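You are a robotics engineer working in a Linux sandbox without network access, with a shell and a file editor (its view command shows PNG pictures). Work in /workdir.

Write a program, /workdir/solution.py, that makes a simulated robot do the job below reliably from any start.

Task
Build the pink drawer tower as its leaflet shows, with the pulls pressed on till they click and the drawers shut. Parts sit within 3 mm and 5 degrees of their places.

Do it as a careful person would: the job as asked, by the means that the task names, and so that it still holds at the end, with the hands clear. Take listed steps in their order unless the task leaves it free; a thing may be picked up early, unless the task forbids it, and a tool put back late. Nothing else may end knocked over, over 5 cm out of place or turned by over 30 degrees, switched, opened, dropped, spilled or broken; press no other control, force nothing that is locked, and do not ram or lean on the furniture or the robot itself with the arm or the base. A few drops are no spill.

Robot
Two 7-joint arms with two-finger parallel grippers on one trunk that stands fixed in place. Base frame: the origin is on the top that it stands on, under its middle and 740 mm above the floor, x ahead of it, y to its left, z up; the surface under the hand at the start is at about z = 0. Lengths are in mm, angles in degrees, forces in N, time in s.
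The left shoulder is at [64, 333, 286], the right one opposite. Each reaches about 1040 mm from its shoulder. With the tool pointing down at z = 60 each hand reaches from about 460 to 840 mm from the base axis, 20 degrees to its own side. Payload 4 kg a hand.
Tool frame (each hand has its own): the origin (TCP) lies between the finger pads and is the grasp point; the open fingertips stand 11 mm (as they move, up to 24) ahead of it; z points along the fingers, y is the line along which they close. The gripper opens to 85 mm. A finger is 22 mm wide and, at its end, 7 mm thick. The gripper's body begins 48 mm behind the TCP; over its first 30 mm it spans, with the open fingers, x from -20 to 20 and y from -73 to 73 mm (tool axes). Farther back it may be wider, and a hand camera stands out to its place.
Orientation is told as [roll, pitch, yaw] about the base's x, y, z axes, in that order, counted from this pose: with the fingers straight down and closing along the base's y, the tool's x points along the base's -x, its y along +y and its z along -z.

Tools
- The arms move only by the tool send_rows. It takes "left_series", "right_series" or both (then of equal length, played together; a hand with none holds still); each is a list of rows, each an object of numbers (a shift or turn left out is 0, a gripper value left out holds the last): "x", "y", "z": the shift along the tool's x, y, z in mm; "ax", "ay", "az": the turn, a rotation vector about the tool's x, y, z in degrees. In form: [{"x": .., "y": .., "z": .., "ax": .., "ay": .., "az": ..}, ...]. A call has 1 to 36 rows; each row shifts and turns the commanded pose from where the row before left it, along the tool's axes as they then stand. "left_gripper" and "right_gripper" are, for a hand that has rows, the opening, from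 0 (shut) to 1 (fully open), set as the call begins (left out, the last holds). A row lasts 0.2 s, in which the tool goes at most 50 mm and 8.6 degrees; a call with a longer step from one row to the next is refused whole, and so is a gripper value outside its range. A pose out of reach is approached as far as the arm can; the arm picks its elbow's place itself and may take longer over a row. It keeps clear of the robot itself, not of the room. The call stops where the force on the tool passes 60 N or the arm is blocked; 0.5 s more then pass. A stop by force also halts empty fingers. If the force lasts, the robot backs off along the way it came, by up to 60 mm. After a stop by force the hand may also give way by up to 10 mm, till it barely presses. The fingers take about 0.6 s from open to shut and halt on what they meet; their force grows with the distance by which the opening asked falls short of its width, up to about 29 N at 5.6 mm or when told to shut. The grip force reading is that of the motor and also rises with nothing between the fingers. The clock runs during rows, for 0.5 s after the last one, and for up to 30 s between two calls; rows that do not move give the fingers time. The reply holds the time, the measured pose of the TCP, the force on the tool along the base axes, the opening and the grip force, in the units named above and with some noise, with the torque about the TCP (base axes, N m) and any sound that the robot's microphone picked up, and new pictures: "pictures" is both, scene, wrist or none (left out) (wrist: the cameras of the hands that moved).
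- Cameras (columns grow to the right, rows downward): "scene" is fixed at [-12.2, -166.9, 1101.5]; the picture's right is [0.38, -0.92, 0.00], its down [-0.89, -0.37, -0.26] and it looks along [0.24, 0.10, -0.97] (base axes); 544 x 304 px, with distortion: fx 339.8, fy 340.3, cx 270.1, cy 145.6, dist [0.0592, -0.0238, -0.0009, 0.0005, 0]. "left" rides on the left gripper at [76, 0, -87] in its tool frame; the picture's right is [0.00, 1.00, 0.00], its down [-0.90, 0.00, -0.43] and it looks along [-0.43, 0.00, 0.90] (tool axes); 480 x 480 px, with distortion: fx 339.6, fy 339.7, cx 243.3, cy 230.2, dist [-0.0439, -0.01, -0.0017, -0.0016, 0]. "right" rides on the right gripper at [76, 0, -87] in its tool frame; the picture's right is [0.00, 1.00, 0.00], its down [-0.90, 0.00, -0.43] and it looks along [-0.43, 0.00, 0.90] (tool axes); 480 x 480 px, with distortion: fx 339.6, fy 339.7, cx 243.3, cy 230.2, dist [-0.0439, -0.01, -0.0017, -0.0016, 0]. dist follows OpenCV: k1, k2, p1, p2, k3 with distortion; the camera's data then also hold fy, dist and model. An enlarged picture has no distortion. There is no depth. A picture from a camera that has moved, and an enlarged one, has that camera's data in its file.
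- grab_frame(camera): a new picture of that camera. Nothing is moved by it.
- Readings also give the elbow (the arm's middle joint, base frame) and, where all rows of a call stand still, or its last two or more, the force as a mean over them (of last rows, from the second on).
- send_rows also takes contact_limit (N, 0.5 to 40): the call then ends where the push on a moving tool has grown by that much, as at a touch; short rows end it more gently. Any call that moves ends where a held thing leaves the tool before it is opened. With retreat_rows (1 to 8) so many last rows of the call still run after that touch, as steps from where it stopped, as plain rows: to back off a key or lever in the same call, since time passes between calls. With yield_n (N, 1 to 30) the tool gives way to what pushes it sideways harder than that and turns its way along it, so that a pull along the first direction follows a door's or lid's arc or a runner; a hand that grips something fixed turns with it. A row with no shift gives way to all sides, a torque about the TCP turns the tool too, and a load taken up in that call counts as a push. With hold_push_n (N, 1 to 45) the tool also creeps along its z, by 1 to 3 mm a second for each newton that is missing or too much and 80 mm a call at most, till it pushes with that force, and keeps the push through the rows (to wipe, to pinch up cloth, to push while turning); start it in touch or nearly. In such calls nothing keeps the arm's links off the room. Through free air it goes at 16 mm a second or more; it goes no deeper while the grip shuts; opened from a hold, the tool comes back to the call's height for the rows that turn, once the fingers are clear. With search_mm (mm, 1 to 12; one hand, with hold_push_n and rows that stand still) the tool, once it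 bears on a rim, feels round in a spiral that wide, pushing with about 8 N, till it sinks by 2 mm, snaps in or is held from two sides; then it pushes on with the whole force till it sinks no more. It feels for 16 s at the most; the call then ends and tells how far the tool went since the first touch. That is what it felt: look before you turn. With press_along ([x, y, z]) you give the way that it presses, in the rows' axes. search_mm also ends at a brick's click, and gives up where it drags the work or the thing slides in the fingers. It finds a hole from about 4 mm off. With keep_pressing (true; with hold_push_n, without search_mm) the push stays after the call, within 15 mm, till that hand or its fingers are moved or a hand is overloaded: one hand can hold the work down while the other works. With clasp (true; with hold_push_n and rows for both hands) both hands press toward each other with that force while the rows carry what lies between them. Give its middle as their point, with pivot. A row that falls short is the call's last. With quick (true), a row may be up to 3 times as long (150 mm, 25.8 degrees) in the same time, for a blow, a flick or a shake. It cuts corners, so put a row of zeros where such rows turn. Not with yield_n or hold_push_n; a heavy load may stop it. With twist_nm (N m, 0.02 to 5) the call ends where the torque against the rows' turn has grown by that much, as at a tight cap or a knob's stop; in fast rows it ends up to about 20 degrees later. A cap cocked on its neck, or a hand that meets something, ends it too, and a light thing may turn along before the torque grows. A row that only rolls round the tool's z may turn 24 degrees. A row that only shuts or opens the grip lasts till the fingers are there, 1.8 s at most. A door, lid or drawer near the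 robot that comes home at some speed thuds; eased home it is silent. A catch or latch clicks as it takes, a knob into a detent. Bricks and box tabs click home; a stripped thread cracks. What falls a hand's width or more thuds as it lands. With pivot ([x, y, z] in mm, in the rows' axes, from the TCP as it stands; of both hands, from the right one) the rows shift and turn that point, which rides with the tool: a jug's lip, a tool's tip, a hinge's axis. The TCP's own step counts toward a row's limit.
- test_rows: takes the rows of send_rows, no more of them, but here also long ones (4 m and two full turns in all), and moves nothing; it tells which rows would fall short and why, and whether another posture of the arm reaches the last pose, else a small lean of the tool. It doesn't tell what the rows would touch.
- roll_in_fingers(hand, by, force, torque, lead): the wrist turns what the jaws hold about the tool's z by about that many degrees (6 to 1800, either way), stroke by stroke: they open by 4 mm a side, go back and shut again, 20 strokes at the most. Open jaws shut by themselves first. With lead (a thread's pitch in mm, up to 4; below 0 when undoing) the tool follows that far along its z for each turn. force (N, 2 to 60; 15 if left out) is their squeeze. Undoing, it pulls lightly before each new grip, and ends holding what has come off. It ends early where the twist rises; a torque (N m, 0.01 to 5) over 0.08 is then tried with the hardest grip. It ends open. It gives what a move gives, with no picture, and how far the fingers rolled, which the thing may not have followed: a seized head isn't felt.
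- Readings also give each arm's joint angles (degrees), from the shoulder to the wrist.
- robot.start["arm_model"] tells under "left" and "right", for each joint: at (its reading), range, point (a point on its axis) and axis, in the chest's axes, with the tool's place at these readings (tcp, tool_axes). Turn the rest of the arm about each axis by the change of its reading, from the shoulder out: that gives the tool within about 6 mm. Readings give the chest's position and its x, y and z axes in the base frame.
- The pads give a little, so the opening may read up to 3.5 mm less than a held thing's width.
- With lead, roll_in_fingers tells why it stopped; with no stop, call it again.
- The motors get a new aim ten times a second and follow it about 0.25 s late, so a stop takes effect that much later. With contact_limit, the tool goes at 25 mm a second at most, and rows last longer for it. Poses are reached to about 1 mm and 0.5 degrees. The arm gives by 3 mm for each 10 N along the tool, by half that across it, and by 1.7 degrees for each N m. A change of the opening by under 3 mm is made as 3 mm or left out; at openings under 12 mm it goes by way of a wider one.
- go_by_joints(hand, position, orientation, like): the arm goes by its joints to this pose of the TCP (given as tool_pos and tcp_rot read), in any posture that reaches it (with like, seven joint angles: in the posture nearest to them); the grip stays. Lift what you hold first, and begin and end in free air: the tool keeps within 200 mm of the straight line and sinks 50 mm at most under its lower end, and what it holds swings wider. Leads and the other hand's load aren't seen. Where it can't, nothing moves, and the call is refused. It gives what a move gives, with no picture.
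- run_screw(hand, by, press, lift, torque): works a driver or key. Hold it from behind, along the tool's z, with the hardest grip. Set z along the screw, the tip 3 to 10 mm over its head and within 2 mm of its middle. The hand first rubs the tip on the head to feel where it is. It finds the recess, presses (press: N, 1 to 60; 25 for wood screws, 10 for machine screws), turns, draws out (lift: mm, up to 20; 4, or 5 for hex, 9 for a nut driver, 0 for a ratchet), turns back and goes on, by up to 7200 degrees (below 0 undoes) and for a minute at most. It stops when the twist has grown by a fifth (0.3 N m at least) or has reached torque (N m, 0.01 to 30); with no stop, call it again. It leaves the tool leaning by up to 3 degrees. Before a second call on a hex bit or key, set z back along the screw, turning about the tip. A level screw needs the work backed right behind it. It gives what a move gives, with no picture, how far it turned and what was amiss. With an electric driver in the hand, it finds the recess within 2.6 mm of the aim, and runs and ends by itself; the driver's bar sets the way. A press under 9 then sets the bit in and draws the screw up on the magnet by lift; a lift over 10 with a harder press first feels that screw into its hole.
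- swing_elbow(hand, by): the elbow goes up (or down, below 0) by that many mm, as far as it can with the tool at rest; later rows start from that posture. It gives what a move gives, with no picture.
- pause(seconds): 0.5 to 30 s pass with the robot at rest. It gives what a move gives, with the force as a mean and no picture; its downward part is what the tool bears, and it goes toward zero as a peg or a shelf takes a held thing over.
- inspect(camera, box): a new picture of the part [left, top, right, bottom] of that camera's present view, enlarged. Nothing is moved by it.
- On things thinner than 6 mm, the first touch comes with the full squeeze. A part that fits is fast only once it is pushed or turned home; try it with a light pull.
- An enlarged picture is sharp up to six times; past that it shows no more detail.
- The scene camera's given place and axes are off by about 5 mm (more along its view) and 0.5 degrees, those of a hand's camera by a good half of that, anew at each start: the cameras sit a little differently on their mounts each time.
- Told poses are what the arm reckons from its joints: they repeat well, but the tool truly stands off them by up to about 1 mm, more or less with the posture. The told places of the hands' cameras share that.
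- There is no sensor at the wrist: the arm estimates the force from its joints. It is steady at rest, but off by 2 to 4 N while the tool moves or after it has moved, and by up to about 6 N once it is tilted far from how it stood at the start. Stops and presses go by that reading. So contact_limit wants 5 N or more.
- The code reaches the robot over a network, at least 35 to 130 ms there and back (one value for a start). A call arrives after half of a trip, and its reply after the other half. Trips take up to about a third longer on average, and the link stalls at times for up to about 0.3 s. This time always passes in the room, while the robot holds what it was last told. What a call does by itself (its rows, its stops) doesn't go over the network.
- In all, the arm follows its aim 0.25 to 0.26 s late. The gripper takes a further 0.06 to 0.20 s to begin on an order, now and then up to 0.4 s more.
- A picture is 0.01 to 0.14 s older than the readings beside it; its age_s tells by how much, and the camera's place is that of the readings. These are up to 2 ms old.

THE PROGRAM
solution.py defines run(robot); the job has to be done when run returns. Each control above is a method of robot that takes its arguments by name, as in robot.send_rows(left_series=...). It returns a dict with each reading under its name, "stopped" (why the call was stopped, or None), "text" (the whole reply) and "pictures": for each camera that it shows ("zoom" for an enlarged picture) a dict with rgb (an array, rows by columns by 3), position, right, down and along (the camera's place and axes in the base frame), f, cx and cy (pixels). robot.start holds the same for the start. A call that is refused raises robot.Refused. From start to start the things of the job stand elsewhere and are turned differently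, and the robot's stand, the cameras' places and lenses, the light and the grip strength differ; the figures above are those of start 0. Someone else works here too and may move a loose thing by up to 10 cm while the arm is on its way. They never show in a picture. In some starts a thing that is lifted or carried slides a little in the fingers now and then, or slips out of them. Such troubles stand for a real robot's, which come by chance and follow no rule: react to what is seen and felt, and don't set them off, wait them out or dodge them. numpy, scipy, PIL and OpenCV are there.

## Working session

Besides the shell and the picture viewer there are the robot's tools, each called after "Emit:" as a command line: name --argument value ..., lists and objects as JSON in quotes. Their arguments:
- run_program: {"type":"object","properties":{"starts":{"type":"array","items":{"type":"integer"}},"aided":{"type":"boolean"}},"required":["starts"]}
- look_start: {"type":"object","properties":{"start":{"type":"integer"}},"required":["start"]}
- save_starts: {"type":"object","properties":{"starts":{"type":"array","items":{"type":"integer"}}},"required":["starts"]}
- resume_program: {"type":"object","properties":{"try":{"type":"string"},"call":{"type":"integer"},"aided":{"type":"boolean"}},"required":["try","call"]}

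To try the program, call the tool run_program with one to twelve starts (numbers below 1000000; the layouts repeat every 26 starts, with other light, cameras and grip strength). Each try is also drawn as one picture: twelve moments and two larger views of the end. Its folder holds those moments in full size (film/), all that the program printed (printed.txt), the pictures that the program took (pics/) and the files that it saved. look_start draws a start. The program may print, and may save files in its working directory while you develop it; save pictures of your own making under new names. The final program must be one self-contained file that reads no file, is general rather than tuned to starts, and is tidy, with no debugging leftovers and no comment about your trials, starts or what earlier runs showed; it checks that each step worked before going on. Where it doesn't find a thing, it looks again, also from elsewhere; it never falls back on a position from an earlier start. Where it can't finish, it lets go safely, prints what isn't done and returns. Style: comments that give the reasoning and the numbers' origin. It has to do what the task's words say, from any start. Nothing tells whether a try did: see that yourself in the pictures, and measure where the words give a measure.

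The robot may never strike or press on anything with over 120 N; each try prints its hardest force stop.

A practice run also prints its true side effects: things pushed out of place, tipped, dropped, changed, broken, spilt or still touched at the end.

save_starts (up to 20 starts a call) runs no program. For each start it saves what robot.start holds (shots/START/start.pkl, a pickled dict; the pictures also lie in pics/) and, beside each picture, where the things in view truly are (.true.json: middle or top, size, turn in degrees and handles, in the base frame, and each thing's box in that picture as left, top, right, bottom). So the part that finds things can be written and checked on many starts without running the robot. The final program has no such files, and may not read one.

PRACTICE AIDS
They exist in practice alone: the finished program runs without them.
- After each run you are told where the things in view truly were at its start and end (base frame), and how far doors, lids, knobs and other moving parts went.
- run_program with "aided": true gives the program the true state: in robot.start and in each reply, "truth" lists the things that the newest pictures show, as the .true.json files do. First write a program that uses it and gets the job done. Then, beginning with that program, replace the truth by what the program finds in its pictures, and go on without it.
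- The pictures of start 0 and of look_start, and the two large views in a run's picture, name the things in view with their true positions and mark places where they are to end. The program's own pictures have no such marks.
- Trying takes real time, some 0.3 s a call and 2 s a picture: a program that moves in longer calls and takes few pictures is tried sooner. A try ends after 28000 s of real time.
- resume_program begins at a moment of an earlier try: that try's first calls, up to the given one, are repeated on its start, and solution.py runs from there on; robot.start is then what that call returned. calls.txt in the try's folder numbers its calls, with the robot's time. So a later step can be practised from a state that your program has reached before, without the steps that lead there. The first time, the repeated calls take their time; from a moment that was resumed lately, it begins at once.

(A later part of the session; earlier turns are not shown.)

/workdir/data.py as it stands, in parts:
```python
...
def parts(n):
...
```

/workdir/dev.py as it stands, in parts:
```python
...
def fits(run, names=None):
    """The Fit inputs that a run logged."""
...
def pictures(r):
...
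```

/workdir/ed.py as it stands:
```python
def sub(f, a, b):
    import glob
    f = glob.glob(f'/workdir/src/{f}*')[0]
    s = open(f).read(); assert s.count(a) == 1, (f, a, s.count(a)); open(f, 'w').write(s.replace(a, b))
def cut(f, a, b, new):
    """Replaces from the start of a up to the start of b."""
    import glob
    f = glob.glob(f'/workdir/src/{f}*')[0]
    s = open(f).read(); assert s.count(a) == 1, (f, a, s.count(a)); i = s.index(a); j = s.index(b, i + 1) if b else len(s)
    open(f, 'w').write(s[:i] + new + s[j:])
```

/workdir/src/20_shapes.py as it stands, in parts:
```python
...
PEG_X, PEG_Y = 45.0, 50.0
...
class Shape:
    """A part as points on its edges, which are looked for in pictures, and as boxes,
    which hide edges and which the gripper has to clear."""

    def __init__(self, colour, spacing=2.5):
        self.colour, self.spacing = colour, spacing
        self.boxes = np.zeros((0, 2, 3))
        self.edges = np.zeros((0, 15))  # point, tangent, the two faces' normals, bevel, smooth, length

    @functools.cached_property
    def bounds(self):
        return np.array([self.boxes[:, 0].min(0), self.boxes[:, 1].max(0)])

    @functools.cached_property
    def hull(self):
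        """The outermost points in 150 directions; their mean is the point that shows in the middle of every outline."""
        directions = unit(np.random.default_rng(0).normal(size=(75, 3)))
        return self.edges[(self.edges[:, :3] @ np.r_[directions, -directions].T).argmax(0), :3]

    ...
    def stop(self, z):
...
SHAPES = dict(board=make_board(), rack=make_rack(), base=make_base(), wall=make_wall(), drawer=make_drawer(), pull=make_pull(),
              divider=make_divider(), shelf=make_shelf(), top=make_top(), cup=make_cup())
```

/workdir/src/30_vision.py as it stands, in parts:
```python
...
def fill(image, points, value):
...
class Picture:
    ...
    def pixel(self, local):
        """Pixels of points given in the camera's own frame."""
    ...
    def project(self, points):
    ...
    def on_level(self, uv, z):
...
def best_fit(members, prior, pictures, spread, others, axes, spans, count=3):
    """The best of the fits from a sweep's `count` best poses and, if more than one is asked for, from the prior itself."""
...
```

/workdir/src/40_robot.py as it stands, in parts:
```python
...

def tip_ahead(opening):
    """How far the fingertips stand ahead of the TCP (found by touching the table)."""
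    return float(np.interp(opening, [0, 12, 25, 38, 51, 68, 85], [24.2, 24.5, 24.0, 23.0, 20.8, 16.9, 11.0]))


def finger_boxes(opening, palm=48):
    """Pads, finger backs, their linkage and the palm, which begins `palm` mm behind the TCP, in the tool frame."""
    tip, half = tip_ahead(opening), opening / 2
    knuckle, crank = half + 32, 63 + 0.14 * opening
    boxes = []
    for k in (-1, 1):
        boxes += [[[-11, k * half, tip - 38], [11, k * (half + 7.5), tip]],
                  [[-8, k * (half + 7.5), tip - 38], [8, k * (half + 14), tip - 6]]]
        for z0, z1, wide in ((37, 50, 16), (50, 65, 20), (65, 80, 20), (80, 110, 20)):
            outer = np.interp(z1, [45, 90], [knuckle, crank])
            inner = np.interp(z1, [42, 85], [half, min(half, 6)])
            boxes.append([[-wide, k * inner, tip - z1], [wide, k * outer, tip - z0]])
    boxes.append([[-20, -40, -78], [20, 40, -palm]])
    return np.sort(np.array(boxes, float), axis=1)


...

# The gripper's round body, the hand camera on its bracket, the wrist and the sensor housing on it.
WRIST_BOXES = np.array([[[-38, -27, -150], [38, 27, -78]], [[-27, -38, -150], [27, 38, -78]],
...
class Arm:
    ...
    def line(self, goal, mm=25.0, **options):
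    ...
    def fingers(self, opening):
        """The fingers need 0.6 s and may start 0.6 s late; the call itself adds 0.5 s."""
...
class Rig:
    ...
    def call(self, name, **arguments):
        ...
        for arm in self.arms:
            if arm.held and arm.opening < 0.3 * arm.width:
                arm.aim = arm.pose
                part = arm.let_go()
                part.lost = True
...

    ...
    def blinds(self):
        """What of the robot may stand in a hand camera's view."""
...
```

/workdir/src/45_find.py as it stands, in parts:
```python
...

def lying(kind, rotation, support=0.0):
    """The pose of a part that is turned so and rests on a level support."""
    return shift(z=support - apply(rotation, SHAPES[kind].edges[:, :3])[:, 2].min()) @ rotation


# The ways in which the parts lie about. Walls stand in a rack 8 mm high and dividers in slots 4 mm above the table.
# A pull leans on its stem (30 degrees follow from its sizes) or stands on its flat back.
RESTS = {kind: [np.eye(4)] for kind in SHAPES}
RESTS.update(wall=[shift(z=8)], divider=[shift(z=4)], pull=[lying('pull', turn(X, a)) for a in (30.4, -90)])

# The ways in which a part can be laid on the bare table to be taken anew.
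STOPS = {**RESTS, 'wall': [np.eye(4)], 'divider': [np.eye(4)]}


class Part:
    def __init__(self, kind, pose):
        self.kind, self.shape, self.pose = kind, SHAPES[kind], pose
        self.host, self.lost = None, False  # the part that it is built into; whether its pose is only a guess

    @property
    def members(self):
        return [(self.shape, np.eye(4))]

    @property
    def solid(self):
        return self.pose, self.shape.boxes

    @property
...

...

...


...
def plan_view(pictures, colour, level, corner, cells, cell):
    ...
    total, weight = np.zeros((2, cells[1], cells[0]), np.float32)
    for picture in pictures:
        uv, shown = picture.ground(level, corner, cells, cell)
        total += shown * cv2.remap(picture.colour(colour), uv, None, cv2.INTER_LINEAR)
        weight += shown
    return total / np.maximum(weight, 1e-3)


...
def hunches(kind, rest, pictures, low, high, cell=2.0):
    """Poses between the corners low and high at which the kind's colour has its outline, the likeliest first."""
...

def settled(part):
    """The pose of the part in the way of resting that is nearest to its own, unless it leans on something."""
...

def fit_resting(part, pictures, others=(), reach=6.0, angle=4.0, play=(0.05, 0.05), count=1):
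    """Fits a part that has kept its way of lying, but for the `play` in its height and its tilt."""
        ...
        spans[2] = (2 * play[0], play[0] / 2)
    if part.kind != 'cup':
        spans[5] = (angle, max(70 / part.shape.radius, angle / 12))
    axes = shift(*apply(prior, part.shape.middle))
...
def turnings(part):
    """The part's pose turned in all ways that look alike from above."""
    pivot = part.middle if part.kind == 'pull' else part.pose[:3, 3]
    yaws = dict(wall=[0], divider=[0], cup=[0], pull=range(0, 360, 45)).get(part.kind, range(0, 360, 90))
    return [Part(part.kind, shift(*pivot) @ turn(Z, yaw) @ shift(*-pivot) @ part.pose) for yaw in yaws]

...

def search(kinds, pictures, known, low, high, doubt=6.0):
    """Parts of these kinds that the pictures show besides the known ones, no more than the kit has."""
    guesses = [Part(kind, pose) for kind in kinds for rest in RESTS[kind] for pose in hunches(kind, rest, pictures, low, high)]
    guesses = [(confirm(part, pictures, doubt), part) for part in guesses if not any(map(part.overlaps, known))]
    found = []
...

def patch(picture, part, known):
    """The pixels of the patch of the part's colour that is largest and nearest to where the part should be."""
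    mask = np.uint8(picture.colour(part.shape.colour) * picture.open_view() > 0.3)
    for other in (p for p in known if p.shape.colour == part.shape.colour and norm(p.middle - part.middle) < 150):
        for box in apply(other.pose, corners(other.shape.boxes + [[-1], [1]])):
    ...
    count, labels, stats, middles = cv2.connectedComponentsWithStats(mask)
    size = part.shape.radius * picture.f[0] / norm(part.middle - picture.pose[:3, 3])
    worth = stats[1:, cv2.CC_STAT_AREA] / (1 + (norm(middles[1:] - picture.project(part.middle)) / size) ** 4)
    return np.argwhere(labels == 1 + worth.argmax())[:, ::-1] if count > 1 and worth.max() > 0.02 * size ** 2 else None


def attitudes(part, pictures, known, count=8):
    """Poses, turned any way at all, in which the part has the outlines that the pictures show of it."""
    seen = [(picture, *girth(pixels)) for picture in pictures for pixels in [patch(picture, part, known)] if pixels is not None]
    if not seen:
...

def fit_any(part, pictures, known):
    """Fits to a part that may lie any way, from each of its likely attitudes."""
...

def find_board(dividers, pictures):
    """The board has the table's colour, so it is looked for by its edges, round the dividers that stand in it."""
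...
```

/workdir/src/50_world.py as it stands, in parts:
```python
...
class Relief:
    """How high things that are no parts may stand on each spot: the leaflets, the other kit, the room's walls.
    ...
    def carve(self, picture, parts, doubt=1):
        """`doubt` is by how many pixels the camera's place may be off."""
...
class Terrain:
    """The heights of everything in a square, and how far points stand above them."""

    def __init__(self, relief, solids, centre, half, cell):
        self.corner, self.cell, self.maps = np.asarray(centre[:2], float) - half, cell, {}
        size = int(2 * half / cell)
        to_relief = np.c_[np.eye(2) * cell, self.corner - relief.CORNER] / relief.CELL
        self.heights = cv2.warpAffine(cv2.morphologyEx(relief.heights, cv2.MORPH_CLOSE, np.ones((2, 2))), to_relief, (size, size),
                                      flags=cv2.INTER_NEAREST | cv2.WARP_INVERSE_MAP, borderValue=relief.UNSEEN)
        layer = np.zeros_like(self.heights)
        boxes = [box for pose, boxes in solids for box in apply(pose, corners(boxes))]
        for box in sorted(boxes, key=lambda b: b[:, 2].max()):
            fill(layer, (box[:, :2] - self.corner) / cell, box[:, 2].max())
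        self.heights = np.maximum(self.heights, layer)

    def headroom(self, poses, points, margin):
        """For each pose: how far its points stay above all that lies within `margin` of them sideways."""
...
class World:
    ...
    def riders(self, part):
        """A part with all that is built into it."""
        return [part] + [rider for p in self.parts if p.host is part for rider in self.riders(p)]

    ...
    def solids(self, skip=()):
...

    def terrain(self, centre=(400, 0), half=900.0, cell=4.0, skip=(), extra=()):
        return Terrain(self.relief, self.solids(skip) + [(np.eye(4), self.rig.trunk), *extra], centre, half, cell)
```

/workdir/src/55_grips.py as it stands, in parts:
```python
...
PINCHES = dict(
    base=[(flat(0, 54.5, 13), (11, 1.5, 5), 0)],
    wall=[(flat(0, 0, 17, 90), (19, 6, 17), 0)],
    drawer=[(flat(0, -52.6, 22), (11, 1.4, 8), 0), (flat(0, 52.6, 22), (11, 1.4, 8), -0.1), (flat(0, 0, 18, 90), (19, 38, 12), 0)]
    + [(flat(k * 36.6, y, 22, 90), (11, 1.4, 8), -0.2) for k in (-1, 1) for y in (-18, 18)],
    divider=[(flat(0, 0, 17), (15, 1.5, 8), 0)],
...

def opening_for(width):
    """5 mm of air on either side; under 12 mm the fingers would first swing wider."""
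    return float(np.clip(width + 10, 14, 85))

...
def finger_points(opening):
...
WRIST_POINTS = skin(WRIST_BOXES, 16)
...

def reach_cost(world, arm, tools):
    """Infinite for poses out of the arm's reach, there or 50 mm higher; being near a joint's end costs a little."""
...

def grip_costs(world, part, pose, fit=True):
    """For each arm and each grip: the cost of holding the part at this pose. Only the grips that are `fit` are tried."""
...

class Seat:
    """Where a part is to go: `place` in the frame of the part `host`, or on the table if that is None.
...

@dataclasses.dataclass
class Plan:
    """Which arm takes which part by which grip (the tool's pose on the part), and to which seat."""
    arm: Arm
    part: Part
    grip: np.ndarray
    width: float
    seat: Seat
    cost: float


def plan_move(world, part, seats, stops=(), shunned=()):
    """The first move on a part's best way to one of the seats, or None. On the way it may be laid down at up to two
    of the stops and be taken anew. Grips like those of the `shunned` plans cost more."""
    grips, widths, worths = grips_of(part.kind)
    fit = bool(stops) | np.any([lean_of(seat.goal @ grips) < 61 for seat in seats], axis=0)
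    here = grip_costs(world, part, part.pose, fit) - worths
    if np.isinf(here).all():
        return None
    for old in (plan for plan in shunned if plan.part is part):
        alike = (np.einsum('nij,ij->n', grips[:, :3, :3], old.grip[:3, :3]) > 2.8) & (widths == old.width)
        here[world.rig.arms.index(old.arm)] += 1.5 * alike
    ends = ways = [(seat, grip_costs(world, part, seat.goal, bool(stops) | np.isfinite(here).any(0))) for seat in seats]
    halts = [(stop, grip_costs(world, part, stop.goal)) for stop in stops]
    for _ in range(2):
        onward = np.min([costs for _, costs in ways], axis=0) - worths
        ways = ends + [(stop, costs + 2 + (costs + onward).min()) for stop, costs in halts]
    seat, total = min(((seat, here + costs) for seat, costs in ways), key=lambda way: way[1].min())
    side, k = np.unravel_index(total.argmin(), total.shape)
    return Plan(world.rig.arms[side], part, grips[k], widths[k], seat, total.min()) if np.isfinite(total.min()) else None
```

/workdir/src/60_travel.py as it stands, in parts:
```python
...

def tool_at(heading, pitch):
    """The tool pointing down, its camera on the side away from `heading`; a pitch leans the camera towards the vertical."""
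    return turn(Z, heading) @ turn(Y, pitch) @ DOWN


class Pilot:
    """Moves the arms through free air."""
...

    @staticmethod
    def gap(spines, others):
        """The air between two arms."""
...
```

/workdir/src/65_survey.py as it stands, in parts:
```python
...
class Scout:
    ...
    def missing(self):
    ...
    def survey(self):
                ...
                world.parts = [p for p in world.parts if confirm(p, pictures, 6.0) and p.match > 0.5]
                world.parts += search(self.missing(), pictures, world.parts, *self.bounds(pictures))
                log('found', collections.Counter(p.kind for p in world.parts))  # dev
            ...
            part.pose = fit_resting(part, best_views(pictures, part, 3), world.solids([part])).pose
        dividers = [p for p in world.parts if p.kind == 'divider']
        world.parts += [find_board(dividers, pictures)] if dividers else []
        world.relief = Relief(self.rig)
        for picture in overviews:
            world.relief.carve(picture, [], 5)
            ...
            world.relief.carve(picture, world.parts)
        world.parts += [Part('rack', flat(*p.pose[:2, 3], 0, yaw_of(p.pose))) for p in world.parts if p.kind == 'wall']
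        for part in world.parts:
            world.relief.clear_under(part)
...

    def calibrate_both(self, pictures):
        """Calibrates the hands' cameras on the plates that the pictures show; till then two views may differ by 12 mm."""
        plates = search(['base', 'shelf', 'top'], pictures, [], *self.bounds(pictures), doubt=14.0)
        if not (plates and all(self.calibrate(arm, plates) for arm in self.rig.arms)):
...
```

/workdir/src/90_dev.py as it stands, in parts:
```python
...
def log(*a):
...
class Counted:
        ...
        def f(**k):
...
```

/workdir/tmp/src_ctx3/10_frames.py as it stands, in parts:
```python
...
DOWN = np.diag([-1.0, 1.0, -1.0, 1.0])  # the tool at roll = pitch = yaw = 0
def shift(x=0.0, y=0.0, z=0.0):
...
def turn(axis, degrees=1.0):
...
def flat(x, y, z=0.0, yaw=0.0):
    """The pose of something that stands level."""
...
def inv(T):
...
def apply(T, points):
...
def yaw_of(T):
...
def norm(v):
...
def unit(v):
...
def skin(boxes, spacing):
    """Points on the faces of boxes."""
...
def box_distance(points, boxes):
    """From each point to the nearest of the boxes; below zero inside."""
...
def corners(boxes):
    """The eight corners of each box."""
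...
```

View /workdir/tmp/m.png

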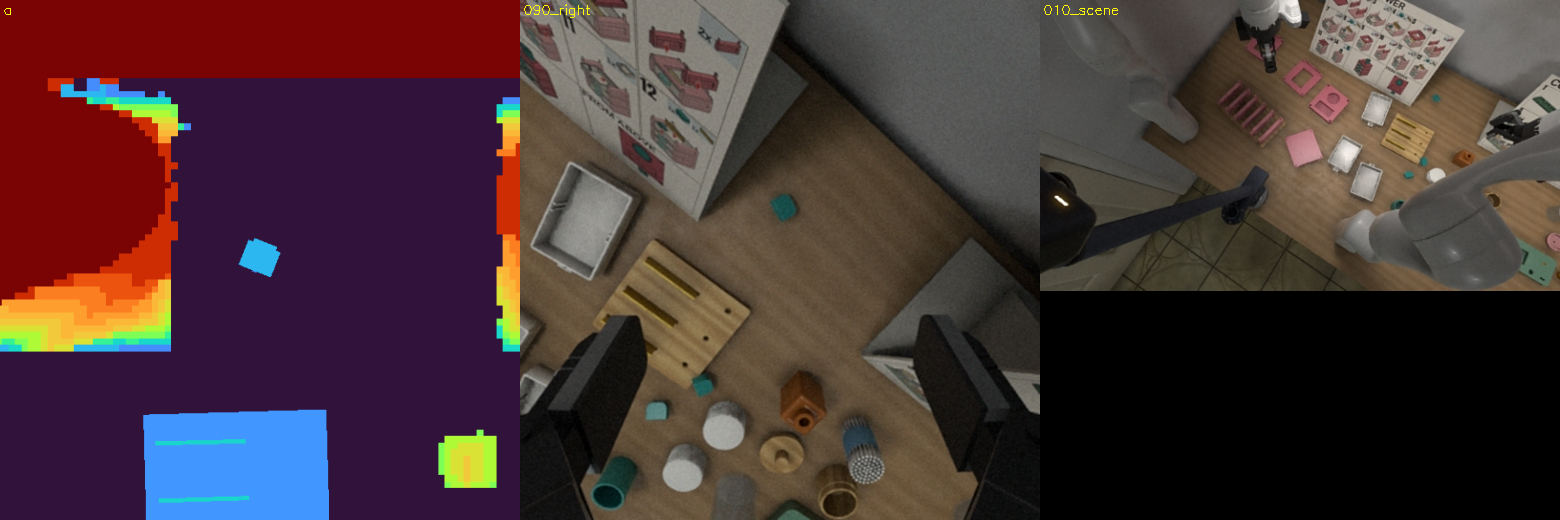

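```bash
cd /workdir && R=runs/022_start54; python3 mont.py tmp/m.png 4 400 $R/f036* $R/f101* $R/f073* $R/f075* $R/f076* $R/f079* $R/f096* runs/022_start50/f025*; ./lg -c 022_start54 10 10 | grep -B2 -A2 lowered | grep -v "fit f" | cut -c1-130 | sed -n '1,16p;66,76p'
```

```text
[ 774 918] . send_ l 2 [253.3, -6.5, 102.8] [0.4, -9.2, 119.5] F [1.9, 3.0, 1.6] w 26.4 q [49, 34, -16, 105, 10, 52, -9] 
[ 776 920] . send_ l 6 {'contact_limit': 8.0} [252.6, -6.8, 98.4] [0.4, -9.3, 119.5] F [0.6, -0.2, -1.2] w 26.0 q [49, 34, -16, 10
[ 776 920] lowered [ 0.49 0.1 7.28 -0.03 -0.11 0.17]
[ 777 920] slid [-0.08 0.03 0.62 0.1 1.31 -0.18]
--
[ 793 934] . send_ l 2 [252.6, -6.2, 103.2] [0.4, -10.9, 119.0] F [2.7, 1.3, 1.4] w 26.0 q [49, 35, -16, 103, 10, 55, -9] 
[ 795 936] . send_ l 6 {'contact_limit': 8.0} [252.8, -7.0, 98.8] [0.4, -10.9, 119.0] F [2.1, 2.1, 0.7] w 26.0 q [49, 35, -16, 103
[ 795 936] lowered [ 0.31 -0.01 7.55 -0.09 -0.01 0.16]
[ 796 936] slid [ 0.04 -0.02 0.21 0.21 1.14 -0.16]
--
[ 803 942] . send_ l 2 [251.9, -7.5, 102.5] [0.4, -11.9, 119.0] F [0.3, -0.5, -0.6] w 26.0 q [49, 36, -16, 102, 10, 56, -9] 
[ 805 943] . send_ l 6 {'contact_limit': 8.0} [252.1, -7.6, 99.0] [0.4, -11.9, 119.0] F [0.9, 1.0, -0.6] w 26.0 q [49, 36, -16, 10
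[ 805 943] lowered [-0.28 -0.09 7.62 0.05 0.22 0.29]
[ 806 943] slid [-0.08 0.01 0.05 0.09 0.06 -0.11]
--
[ 814 948] . send_ l 2 [254.6, -6.5, 103.2] [1.0, -11.9, 118.4] F [3.7, 2.3, 0.5] w 26.0 q [48, 36, -16, 102, 10, 56, -8] 
[ 941 1025] . send_ l 2 [253.1, -8.3, 103.0] [1.8, -15.2, 118.2] F [1.1, 1.2, 1.0] w 26.0 q [48, 38, -17, 98, 9, 61, -7] 
[ 944 1026] . send_ l 6 {'contact_limit': 8.0} [253.0, -8.1, 100.8] [1.8, -15.2, 118.2] F [2.2, 1.6, 1.9] w 26.0 q [48, 38, -17, 9
[ 944 1026] lowered [-0.13 -0.07 9.28 -0.08 -0.27 -0.01]
[ 946 1026] slid [-0.08 -0.03 0.25 0.04 -0.11 0.03]
--
[ 958 1034] . send_ l 6 {'contact_limit': 8.0} [257.0, -9.8, 94.2] [1.7, -14.5, 118.2] F [0.7, 2.5, -0.1] w 26.0 q [48, 39, -16, 9
[ 958 1034] TEXT heard: snap
[ 958 1034] lowered [ 0.56 0.12 2.47 0.52 -0.15 -0.08]
[ 959 1034] slid [ 0.03 -0.06 0.02 0.04 -0.05 -0.01]
```

View /workdir/tmp/m.png

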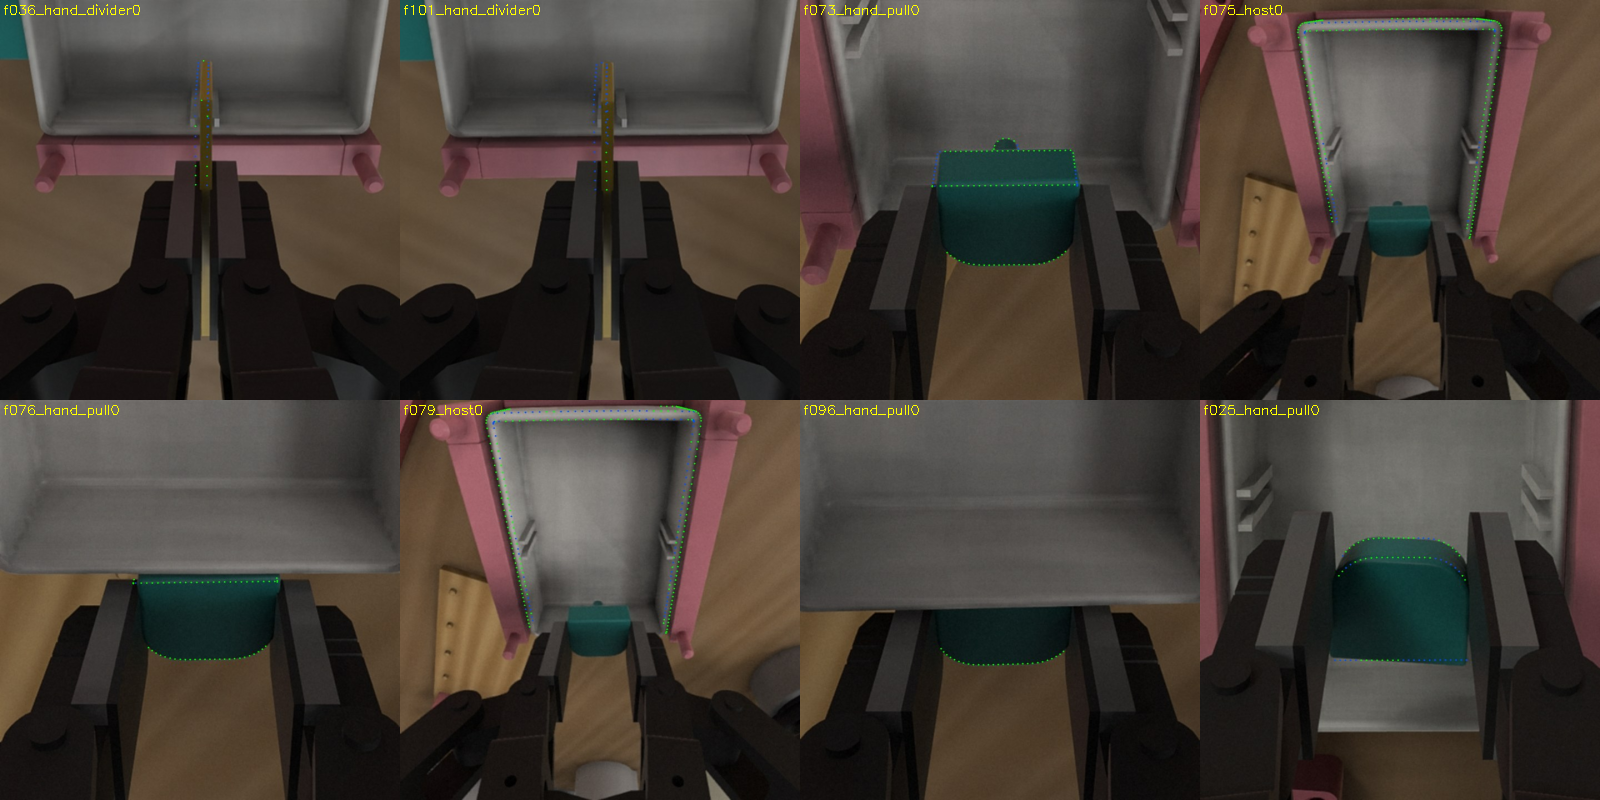

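```bash
cd /workdir && cat > t23.py <<'E'
from dev import *
import sys
ims = []
for run, n in (('022_start48', 105), ('022_start48', 99), ('022_start48', 92), ('022_start48', 145)):
    r = [r for r in fits(run) if r.n >= n and r.name.startswith(('tower', 'hand_w', 'hand_s', 'hand_d'))][0]
    p = pictures(r)[0]
    im = np.clip((p.rgb[:, :, ::-1] / 255.) ** 0.5 * 255, 0, 255).astype(np.uint8); im = cv2.resize(im, None, fx=1.5, fy=1.5)
    pose, boxes = p.blinds[0 if r.arm == 'left' else 1]
    print(r.n, r.name, 2 * boxes[6, 0, 1], p.f)
    for box in boxes:
        local = S.apply(S.inv(p.pose) @ pose, S.skin([box], 10)); local = local[local[:, 2] > 0.3 * S.norm(local)]
        if len(local) > 2: cv2.polylines(im, [cv2.convexHull(np.int32(p.pixel(local) * 1.5))], True, (0, 255, 0), 1)
    ims.append(im[270:])
cv2.imwrite('tmp/m.png', np.vstack([np.hstack(ims[:2]), np.hstack(ims[2:])]))
E
python3 t23.py
```

```text
105 hand_drawer 2.8 [339.6 339.7]
99 hand_wall 12.0 [339.6 339.7]
92 tower 12.0 [339.6 339.7]
145 tower 42.0 [339.6 339.7]
```

View /workdir/tmp/m.png

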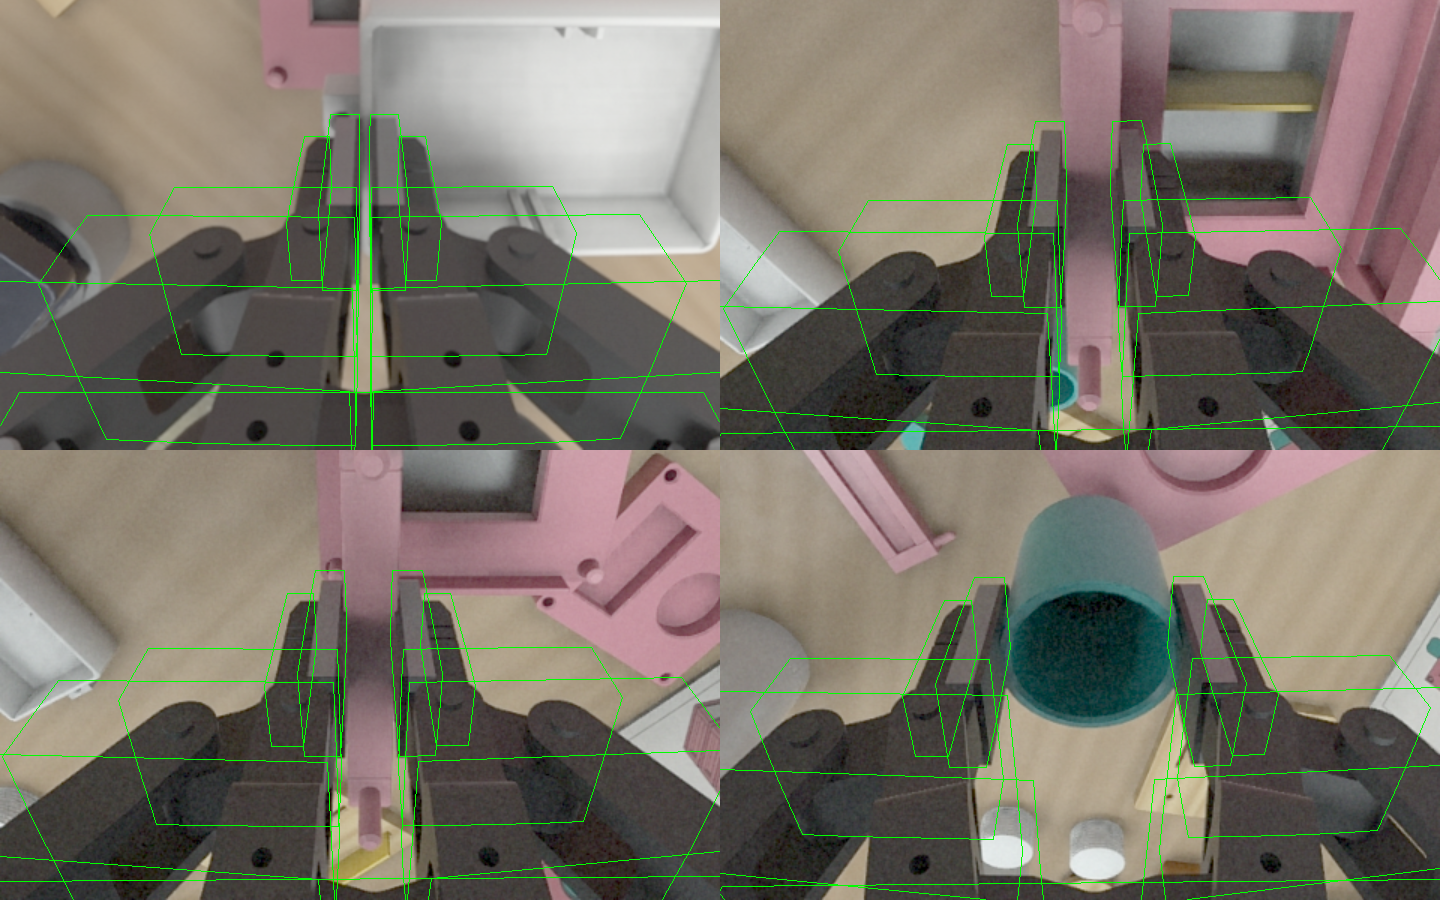

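```bash
cd /workdir && cat > e3.py <<'E'
from ed import *
# ---------------- blinds
cut('40', 'def finger_boxes', '# The gripper\'s round body', '''def finger_boxes(opening, steps=((37, 50, 16), (50, 65, 20), (65, 80, 20), (80, 110, 20)), palm=48):
    """Pads, finger backs, their linkage and the palm, in the tool frame. The linkage comes in `steps`:
    from and to how far behind the fingertips, and half its thickness. The palm begins `palm` mm behind the TCP."""
    tip, half = tip_ahead(opening), opening / 2
    knuckle, crank = half + 32, 63 + 0.14 * opening
    boxes = []
    for k in (-1, 1):
        boxes += [[[-11, k * half, tip - 38], [11, k * (half + 7.5), tip]],
                  [[-8, k * (half + 7.5), tip - 38], [8, k * (half + 14), tip - 6]]]
        for z0, z1, wide in steps:
            outer = np.interp(z1, [45, 90], [knuckle, crank])
            inner = np.interp(z1, [42, 85], [half, min(half, 6)])
            boxes.append([[-wide, k * inner, tip - z1], [wide, k * outer, tip - z0]])
    boxes.append([[-20, -40, -78], [20, 40, -palm]])
    return np.sort(np.array(boxes, float), axis=1)


def finger_blinds(opening):
    """What of the gripper hides things from its own camera, which sees past the slim outer links and the palm's round shoulder."""
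    return finger_boxes(opening, ((38, 43, 8), (43, 49, 13), (49, 56, 13), (56, 64, 13), (64, 74, 14), (74, 110, 16)), 57)


''')
sub('40', '''            if arm.held and arm.opening < 0.3 * arm.width:
''', '''            if arm.held and (arm.opening < 0.3 * arm.width or 'left the tool' in str(self.reply['stopped'])):
''')

# ---------------- rests
cut('45', '# The ways in which the parts lie about.', '    @property\n    def members', '''# The ways in which the parts lie about. Walls stand in a rack 8 mm high and dividers in slots 4 mm above the table.
# A pull leans on its stem (30 degrees follow from its sizes) or stands on its flat back.
RESTS = {kind: [np.eye(4)] for kind in SHAPES}
RESTS.update(wall=[shift(z=8)], divider=[shift(z=4)], pull=[lying('pull', turn(X, a)) for a in (30.4, -90)])

# The ways in which a part can be laid on the bare table to be taken anew.
STOPS = {**RESTS, 'wall': [np.eye(4)], 'divider': [np.eye(4)]}

# All ways in which a part may lie after a fall.
FALLS = dict(wall=[(Z, 0), (Y, 90), (Y, -90)], divider=[(Z, 0), (X, 90), (X, -90)],
             pull=[(X, 180), (Y, 90), (Y, -90), (X, 90)], cup=[(X, 90), (X, 180)])
ALL_RESTS = {kind: RESTS[kind] + [lying(kind, turn(*way)) for way in FALLS.get(kind, [])] for kind in SHAPES}


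class Part:
    def __init__(self, kind, pose):
        self.kind, self.shape, self.pose = kind, SHAPES[kind], pose
        self.seat, self.lost = None, False  # where it is built in; whether its pose is only a guess

''')
sub('45', '''    @property
    def top(self):
        return apply(self.pose, self.shape.edges[:, :3])[:, 2].max()
''', '''    @property
    def top(self):
        return apply(self.pose, self.shape.hull)[:, 2].max()

    @property
    def bottom(self):
        return apply(self.pose, self.shape.hull)[:, 2].min()
''')
sub('45', '''def lying(kind, rotation, support=0.0):
    """The pose of a part that is turned so and rests on a level support."""
    return shift(z=support - apply(rotation, SHAPES[kind].edges[:, :3])[:, 2].min()) @ rotation
''', '''def lying(kind, rotation):
    """The pose of a part that is turned so and touches the table."""
    return shift(z=-apply(rotation, SHAPES[kind].hull)[:, 2].min()) @ rotation
''')
cut('45', 'def settled(part)', 'def fit_resting', '''def settled(part, floor=0.0):
    """The pose of the part in the nearest way of resting on the table or on a `floor` over it, unless it leans on something."""
    pose, middle = part.pose, part.shape.middle
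    if part.kind == 'cup' and abs(pose[2, 2]) < 0.98:  # a cup may be rolled at will, so its x is made level
        pose = pose @ turn(Z, np.degrees(np.arctan2(-pose[2, 0], pose[2, 1])))
    rests = [shift(z=z) @ rest for rest in ALL_RESTS[part.kind] for z in (0, floor)]
    for rest in sorted(rests, key=lambda r: abs(apply(r, middle)[2] - part.middle[2])):
        if rest[2, :3] @ pose[2, :3] > np.cos(np.radians(6)) and abs(apply(rest, middle)[2] - part.middle[2]) < 4:
            level = turn(Z, yaw_of(pose @ inv(rest))) @ rest
            return shift(*(part.middle - apply(level, middle))[:2]) @ level
    return shift(z=-part.bottom * (part.bottom < 3)) @ pose


''')
sub('45', '''    if part.kind != 'cup':
        spans[5]''', '''    if part.kind != 'cup' or abs(prior[2, 2]) < 0.98:
        spans[5]''')
sub('45', '''    pivot = part.middle if part.kind == 'pull' else part.pose[:3, 3]
    yaws = dict(wall=[0], divider=[0], cup=[0], pull=range(0, 360, 45)).get(part.kind, range(0, 360, 90))
''', '''    upright = part.pose[2, 2] > 0.98 and part.kind != 'pull'
    pivot, ends = (part.pose[:3, 3], [0]) if upright else (part.middle, [0, 180])
    yaws = dict(wall=ends, divider=ends, cup=ends, pull=range(0, 360, 45)).get(part.kind, range(0, 360, 90))
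''')
sub('45', '''def search(kinds, pictures, known, low, high, doubt=6.0):
    """Parts of these kinds that the pictures show besides the known ones, no more than the kit has."""
    guesses = [Part(kind, pose) for kind in kinds for rest in RESTS[kind] for pose in hunches(kind, rest, pictures, low, high)]
''', '''def search(kinds, pictures, known, doubt=6.0, rests=RESTS):
    """Parts of these kinds that the pictures show besides the known ones, no more than the kit has."""
    spots = np.array([p.on_level(p.size * [0.5, 0.35], 0)[:2] for p in pictures])
    low, high = np.maximum(spots.min(0) - 220, [-40, -1000]), spots.max(0) + 220
    guesses = [Part(kind, pose) for kind in kinds for rest in rests[kind] for pose in hunches(kind, rest, pictures, low, high)]
''')
sub('65', 'search(self.missing(), pictures, world.parts, *self.bounds(pictures))', 'search(self.missing(), pictures, world.parts)')
sub('65', "pictures, [], *self.bounds(pictures), doubt=14.0)", "pictures, [], doubt=14.0)")
cut('65', '    @staticmethod\n    def bounds', '    def calibrate_both', '''    def add_holders(self, pictures):
        """Notes the wooden rack under each wall that stands in one, and the board round the dividers."""
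        world = self.world
        walls, dividers = ([p for p in world.loose if p.kind == kind and np.allclose(p.pose[2], RESTS[kind][0][2], atol=0.7)]
                           for kind in ('wall', 'divider'))
        racks = [Part('rack', flat(*p.pose[:2, 3], 0, yaw_of(p.pose))) for p in walls]
        world.parts += [rack for rack in racks if not any(norm(rack.middle - p.middle) < 4 for p in world.parts if p.kind == 'rack')]
        boards = [p.solid for p in world.parts if p.kind == 'board']
        if any(all(box_distance(apply(inv(pose), d.pose[None, :3, 3]), boxes) > 0 for pose, boxes in boards) for d in dividers):
            world.parts.append(find_board(dividers, pictures))

''')
sub('65', '''        dividers = [p for p in world.parts if p.kind == 'divider']
        world.parts += [find_board(dividers, pictures)] if dividers else []
        world.relief = Relief(self.rig)
''', '''        world.relief = Relief(self.rig)
''')
sub('65', '''        world.parts += [Part('rack', flat(*p.pose[:2, 3], 0, yaw_of(p.pose))) for p in world.parts if p.kind == 'wall']
''', '''        self.add_holders(pictures)
''')
sub('65', '''        for picture in pictures:
            world.relief.carve(picture, world.parts)
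        self.add_holders(pictures)
''', '''        self.add_holders(pictures)
        for picture in pictures:
            world.relief.carve(picture, [p for p in world.parts if p.kind != 'rack'])
''')
sub('45', '''def patch(picture, part, known):
    """The pixels of the patch of the part's colour that is largest and nearest to where the part should be."""''',
'''def patch(picture, part, known, doubt):
    """The pixels of the patch of the part's colour that is largest and nearest to where it should be, give or take `doubt` mm."""''')
sub('45', '''if p.shape.colour == part.shape.colour and norm(p.middle - part.middle) < 150):''', '''if p.shape.colour == part.shape.colour and norm(p.middle - part.middle) < 150 + 2 * doubt):''')
sub('45', '''    size = part.shape.radius * picture.f[0] / norm(part.middle - picture.pose[:3, 3])
    worth = stats[1:, cv2.CC_STAT_AREA] / (1 + (norm(middles[1:] - picture.project(part.middle)) / size) ** 4)
    return np.argwhere(labels == 1 + worth.argmax())[:, ::-1] if count > 1 and worth.max() > 0.02 * size ** 2 else None
''', '''    scale, radius = picture.f[0] / norm(part.middle - picture.pose[:3, 3]), part.shape.radius
    areas, gaps = stats[1:, cv2.CC_STAT_AREA] / (scale * radius) ** 2, norm(middles[1:] - picture.project(part.middle)) / scale
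    worth = areas * (areas < 3.5) / (1 + (gaps / (radius + doubt)) ** 4)
    return np.argwhere(labels == 1 + worth.argmax())[:, ::-1] if count > 1 and worth.max() > 0.02 else None
''')
sub('45', 'def attitudes(part, pictures, known, count=8):', 'def attitudes(part, pictures, known, doubt, count=8):')
sub('45', '[patch(picture, part, known)]', '[patch(picture, part, known, doubt)]')
cut('45', 'def fit_any', 'def find_board', '''def fit_any(part, pictures, known, doubt=0.0):
    """The best fit to a part that may lie any way, or None. Seen from above, a part turned over looks much the same,
    so the right way up is favoured a little."""
    others, reach = [p.solid for p in known], 2 + part.shape.radius / 15
    fits = [best_fit(part.members, pose, pictures, (5, 5, 5, 10, 10, 10), others, shift(*apply(pose, part.shape.middle)),
                     {k: (reach, reach / 3) for k in range(3)}) for pose in attitudes(part, pictures, known, doubt)]
    return max((f for f in fits if Part(part.kind, f.pose).bottom > -8), key=lambda f: f.merit * (1 + 0.1 * f.pose[2, 2]), default=None)


''')

# ---------------- world
sub('50', '''    def __init__(self, relief, solids, centre, half, cell):
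        self.corner, self.cell, self.maps = np.asarray(centre[:2], float) - half, cell, {}
        size = int(2 * half / cell)
        to_relief = np.c_[np.eye(2) * cell, self.corner - relief.CORNER] / relief.CELL
        self.heights = cv2.warpAffine(cv2.morphologyEx(relief.heights, cv2.MORPH_CLOSE, np.ones((2, 2))), to_relief, (size, size),
                                      flags=cv2.INTER_NEAREST | cv2.WARP_INVERSE_MAP, borderValue=relief.UNSEEN)
        layer = np.zeros_like(self.heights)
        boxes = [box for pose, boxes in solids for box in apply(pose, corners(boxes))]
        for box in sorted(boxes, key=lambda b: b[:, 2].max()):
            fill(layer, (box[:, :2] - self.corner) / cell, box[:, 2].max())
        self.heights = np.maximum(self.heights, layer)
''', '''    def __init__(self, solids, centre, half, cell, relief=None):
        self.corner, self.cell, self.maps = np.asarray(centre[:2], float) - half, cell, {}
        self.heights = np.zeros((int(2 * half / cell),) * 2, np.float32)
        boxes = [box for pose, boxes in solids for box in apply(pose, corners(boxes))]
        for box in sorted(boxes, key=lambda b: b[:, 2].max()):
            fill(self.heights, (box[:, :2] - self.corner) / cell, box[:, 2].max())
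        if relief:
            to_relief = np.c_[np.eye(2) * cell, self.corner - relief.CORNER] / relief.CELL
            rest = cv2.warpAffine(cv2.morphologyEx(relief.heights, cv2.MORPH_CLOSE, np.ones((2, 2))), to_relief, self.heights.shape,
                                  flags=cv2.INTER_NEAREST | cv2.WARP_INVERSE_MAP, borderValue=relief.UNSEEN)
            self.heights = np.maximum(self.heights, rest)
''')
sub('50', '''    def terrain(self, centre=(400, 0), half=900.0, cell=4.0, skip=(), extra=()):
        return Terrain(self.relief, self.solids(skip) + [(np.eye(4), self.rig.trunk), *extra], centre, half, cell)
''', '''    def terrain(self, centre=(400, 0), half=900.0, cell=4.0, skip=()):
        return Terrain(self.solids(skip) + [(np.eye(4), self.rig.trunk)], centre, half, cell, self.relief)

    def floor(self, part):
        """The height of what lies under a part's middle."""
        return float(self.terrain(part.middle, 3.0, 1.0, [part]).heights.max())
''')
sub('50', "if p.host is part for rider", "if p.seat and p.seat.host is part for rider")

# ---------------- grips
cut('55', 'def opening_for', 'def opening_for', '') if False else None
sub('55', '''

def opening_for(width):''', '''
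# Poorer pinches for parts that have fallen over: a frame and half sizes as above, and the spots (x, z) in that frame to which
# a corner of the pads may reach. Those that close along a part's length let the hand turn it upright; the others only move it.
MAKESHIFTS = dict(
    wall=[(flat(0, y, 41), (1, 3, 6.5), (-4.5, 4.5), (3, 5, 7, 9)) for y in (-PEG_Y, PEG_Y)]
    + [(shift(z=17) @ turn(X, 90), (6, 17, 19), (-4, 4), (-11, 11))],
    divider=[(flat(0, 0, 12.5, 90), (1.3, 34.5, 12.5), (-0.4, 0.4), (-11, 5, 7, 9, 11)),
             (shift(z=12.5) @ turn(X, 90), (15, 12.5, 1.3), (-11, 11), (-0.4, 0.4))],
    cup=[(flat(0, 0, 24, 90), (2, 21, 24), (-14, -8, 8, 14), (-12, -6, 0, 6, 12))])


def opening_for(width):''')
cut('55', '@functools.cache\ndef grips_of', 'def reach_cost', '''@dataclasses.dataclass
class Grips:
    """Tool poses in a part's frame, each with the width gripped and a cost that grows as the pads' area shrinks."""
    poses: np.ndarray
    widths: np.ndarray
    costs: np.ndarray

    @staticmethod
    def of(rows):
        return Grips(*map(np.array, zip(*rows)))


def face_points(half_x, half_z):
    return np.stack(np.meshgrid(np.linspace(-half_x, half_x, 21), [0], np.linspace(-half_z, half_z, 21)), -1).reshape(-1, 3)


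def proper_grips(kind):
    """The pads lie flat whichever way the tool leans about the closing line."""
    for frame, (half_x, half_y, half_z), bonus in PINCHES[kind]:
        face, full = face_points(half_x, half_z), min(1, 11 / half_x) * min(1, 9 / half_z)
        offsets = dict(pull=np.arange(-12, 13, 2), cup=[0]).get(kind, [0, 11 - half_x, half_x - 11] if half_x > 11 else [0])
        for lean, side, offset in itertools.product(np.arange(0, 360, 7.5), (0, 180), offsets):
            tool = turn(Y, lean) @ DOWN @ turn(Z, side) @ shift(offset)
            local = apply(inv(tool), face)
            depths = local[abs(local[:, 0]) <= 11, 2]
            for tip in np.arange(min(depths.max(), depths.min() + 20), depths.min() + 3.5, -max(0.8, half_z / 8)):
                share = np.sum(depths <= tip) / len(face) / full
                if share > 0.22:
                    yield frame @ tool @ shift(z=tip - tip_ahead(2 * half_y)), 2 * half_y, 0.01 * abs(offset) - bonus - np.log(min(share, 1))


def makeshift_grips(kind):
    for frame, (half_x, half_y, half_z), xs, zs in MAKESHIFTS.get(kind, []):
        for lean, side, edge, x, z in itertools.product(np.arange(0, 360, 7.5), (0, 180), (-11, 11), xs, zs):
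            tip = shift(x, 0, z) @ turn(Y, lean) @ DOWN @ turn(Z, side) @ shift(edge)
            local = apply(inv(tip), face_points(half_x, half_z))
            area = 4 * half_x * half_z * np.mean((abs(local[:, 0]) <= 11) & (abs(local[:, 2] + 15) <= 15))
            if area > 2.5:
                yield frame @ tip @ shift(z=-tip_ahead(2 * half_y)), 2 * half_y, 3 + 0.5 * np.log(200 / area)


@functools.cache
def grips_of(kind, makeshift=False):
    return Grips.of([*proper_grips(kind), *(makeshift_grips(kind) if makeshift else ())])


def rough_grips(part):
    """Grips across a small part's outline, however it lies; it may turn in them, so they only serve to get it into the open."""
    hull = apply(part.pose, part.shape.hull)
    for yaw, pitch, cant in itertools.product(range(0, 360, 15), (0, -20, 20), (0, -15, 15)):
        tool = shift(*hull.mean(0)) @ tool_at(yaw, pitch) @ turn(X, cant)
        local = apply(inv(tool), hull)
        width, middle = 2.0 * round(np.ptp(local[:, 1]) / 2), (local[:, 1].min() + local[:, 1].max()) / 2
        for offset, tip in itertools.product((0, -5, 5), (6, 4, 2, 0)):
            yield inv(part.pose) @ tool @ shift(offset, middle, tip - tip_ahead(width)), width, 3 + (abs(offset) - tip + width) / 10


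def lean_of(tools):
    return np.degrees(np.arccos(np.clip(-tools[..., 2, 2], -1, 1)))


def drawn_back(tools):
    """The tool poses 25 mm back along the way that fingers come to a part: from above, but parallel to their pads."""
    across, out = tools[..., :3, 1], tools.copy()
    out[..., :3, 3] += 25 * unit(Z - across * across[..., 2:])
    return out


def room_costs(world, part, pose, grips, widths):
    """How well a hand can come to a part at some pose with each grip.
    Infinite where it would come within 1.5 mm of something; less room than 4, 10 or 25 mm costs a little."""
    tools, around = pose @ grips, world.terrain(pose[:3, 3], 330, 1.0, [part])
    cost, back = np.where(lean_of(tools) < 61, (lean_of(tools) / 35) ** 2, np.inf), drawn_back(tools)
    ways = unit((back - tools)[:, :3, 3])
    _, firsts, groups = np.unique(np.c_[widths, np.round(12 * ways)], axis=0, return_index=True, return_inverse=True)
    for group, first in enumerate(firsts):
        shut, apart = finger_points(widths[first]), finger_points(opening_for(widths[first]))
        # The part itself is mapped as the fingers meet it, and raised out of the map's floor.
        level = shift(z=400) @ turn(unit(np.cross(ways[first], Z)), np.degrees(np.arccos(min(1, ways[first, 2])))) @ shift(*-pose[:3, 3])
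        itself = Terrain([(level @ pose, part.shape.boxes)], (0, 0), 150, 1.0)
        tests = [(around, tools, shut[shut[:, 2] > shut[:, 2].max() - 1], 1.5, 0.8, np.inf), (itself, level @ tools, apart, 1.5, 0.8, np.inf),
                 (around, tools, apart, 1.5, 0.8, np.inf), (around, tools, shut, 1.5, 0.8, np.inf), (around, tools, WRIST_POINTS, 8, 6, np.inf),
                 (around, tools, apart, 4, 0.8, 0.4), (around, tools, apart, 10, 0.8, 0.15), (around, tools, WRIST_POINTS, 25, 20, 0.4)]
        if ways[first, 2] < 0.995:
            tests += [(around, back, apart, 1.5, 0.8, np.inf), (around, back, WRIST_POINTS, 8, 6, np.inf)]
        for terrain, poses, points, margin, air, fine in tests:
            open_ones = np.flatnonzero((groups.ravel() == group) & np.isfinite(cost))
            for some in np.array_split(open_ones, len(open_ones) // 300 + 1):
                cost[some] += np.where(terrain.headroom(poses[some], points, margin) < air, fine, 0)
    return cost


''')
cut('55', 'def grip_costs', 'class Seat', '''def grip_costs(world, part, pose, grips, fit=True):
    """For each arm and each grip: the cost of holding the part at this pose. Only the grips that are `fit` are tried."""
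    costs = np.full((2, len(grips.poses)), np.inf)
    some = np.flatnonzero(fit & (lean_of(pose @ grips.poses) < 61))
    room = room_costs(world, part, pose, grips.poses[some], grips.widths[some])
    some, room = some[np.isfinite(room)], room[np.isfinite(room)]
    if len(some):
        costs[:, some] = [room + reach_cost(world, arm, pose @ grips.poses[some]) for arm in world.rig.arms]
    return costs


''')
cut('55', 'def plan_move', None, '''def plan_move(world, part, grips, seats, stops=(), shunned=()):
    """The first move on a part's best way to one of the seats, or None. On the way it may be laid down at up to two
    of the stops and be taken anew. Grips like those of the `shunned` plans cost more."""
    fit = bool(stops) | np.any([lean_of(seat.goal @ grips.poses) < 61 for seat in seats], axis=0)
    here = grip_costs(world, part, part.pose, grips, fit) + grips.costs
    if np.isinf(here).all():
        return None
    for old in (plan for plan in shunned if plan.part is part):
        alike = (np.einsum('nij,ij->n', grips.poses[:, :3, :3], old.grip[:3, :3]) > 2.8) & (grips.widths == old.width)
        here[world.rig.arms.index(old.arm)] += 1.5 * alike
    fit = bool(stops) | np.isfinite(here).any(0)
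    # A poor grip counts twice at a seat, where the part has to keep its place in the fingers.
    ends = ways = [(seat, grip_costs(world, part, seat.goal, grips, fit) + grips.costs * (grips.costs > 2)) for seat in seats]
    halts = [(stop, grip_costs(world, part, stop.goal, grips)) for stop in stops]
    for _ in range(2):
        onward = np.min([costs for _, costs in ways], axis=0) + grips.costs
        ways = ends + [(stop, costs + 2 + (costs + onward).min()) for stop, costs in halts]
    seat, total = min(((seat, here + costs) for seat, costs in ways), key=lambda way: way[1].min())
    side, k = np.unravel_index(total.argmin(), total.shape)
    return Plan(world.rig.arms[side], part, grips.poses[k], grips.widths[k], seat, total.min()) if np.isfinite(total.min()) else None
''')
cut('60', 'def tool_at', 'class Pilot', '')
sub('40', '''def tip_ahead(opening):''', '''def tool_at(heading, pitch):
    """The tool pointing down, its camera on the side away from `heading`; a pitch leans the camera towards the vertical."""
    return turn(Z, heading) @ turn(Y, pitch) @ DOWN


def tip_ahead(opening):''')
E
python3 e3.py
```

```text
(no output)
```

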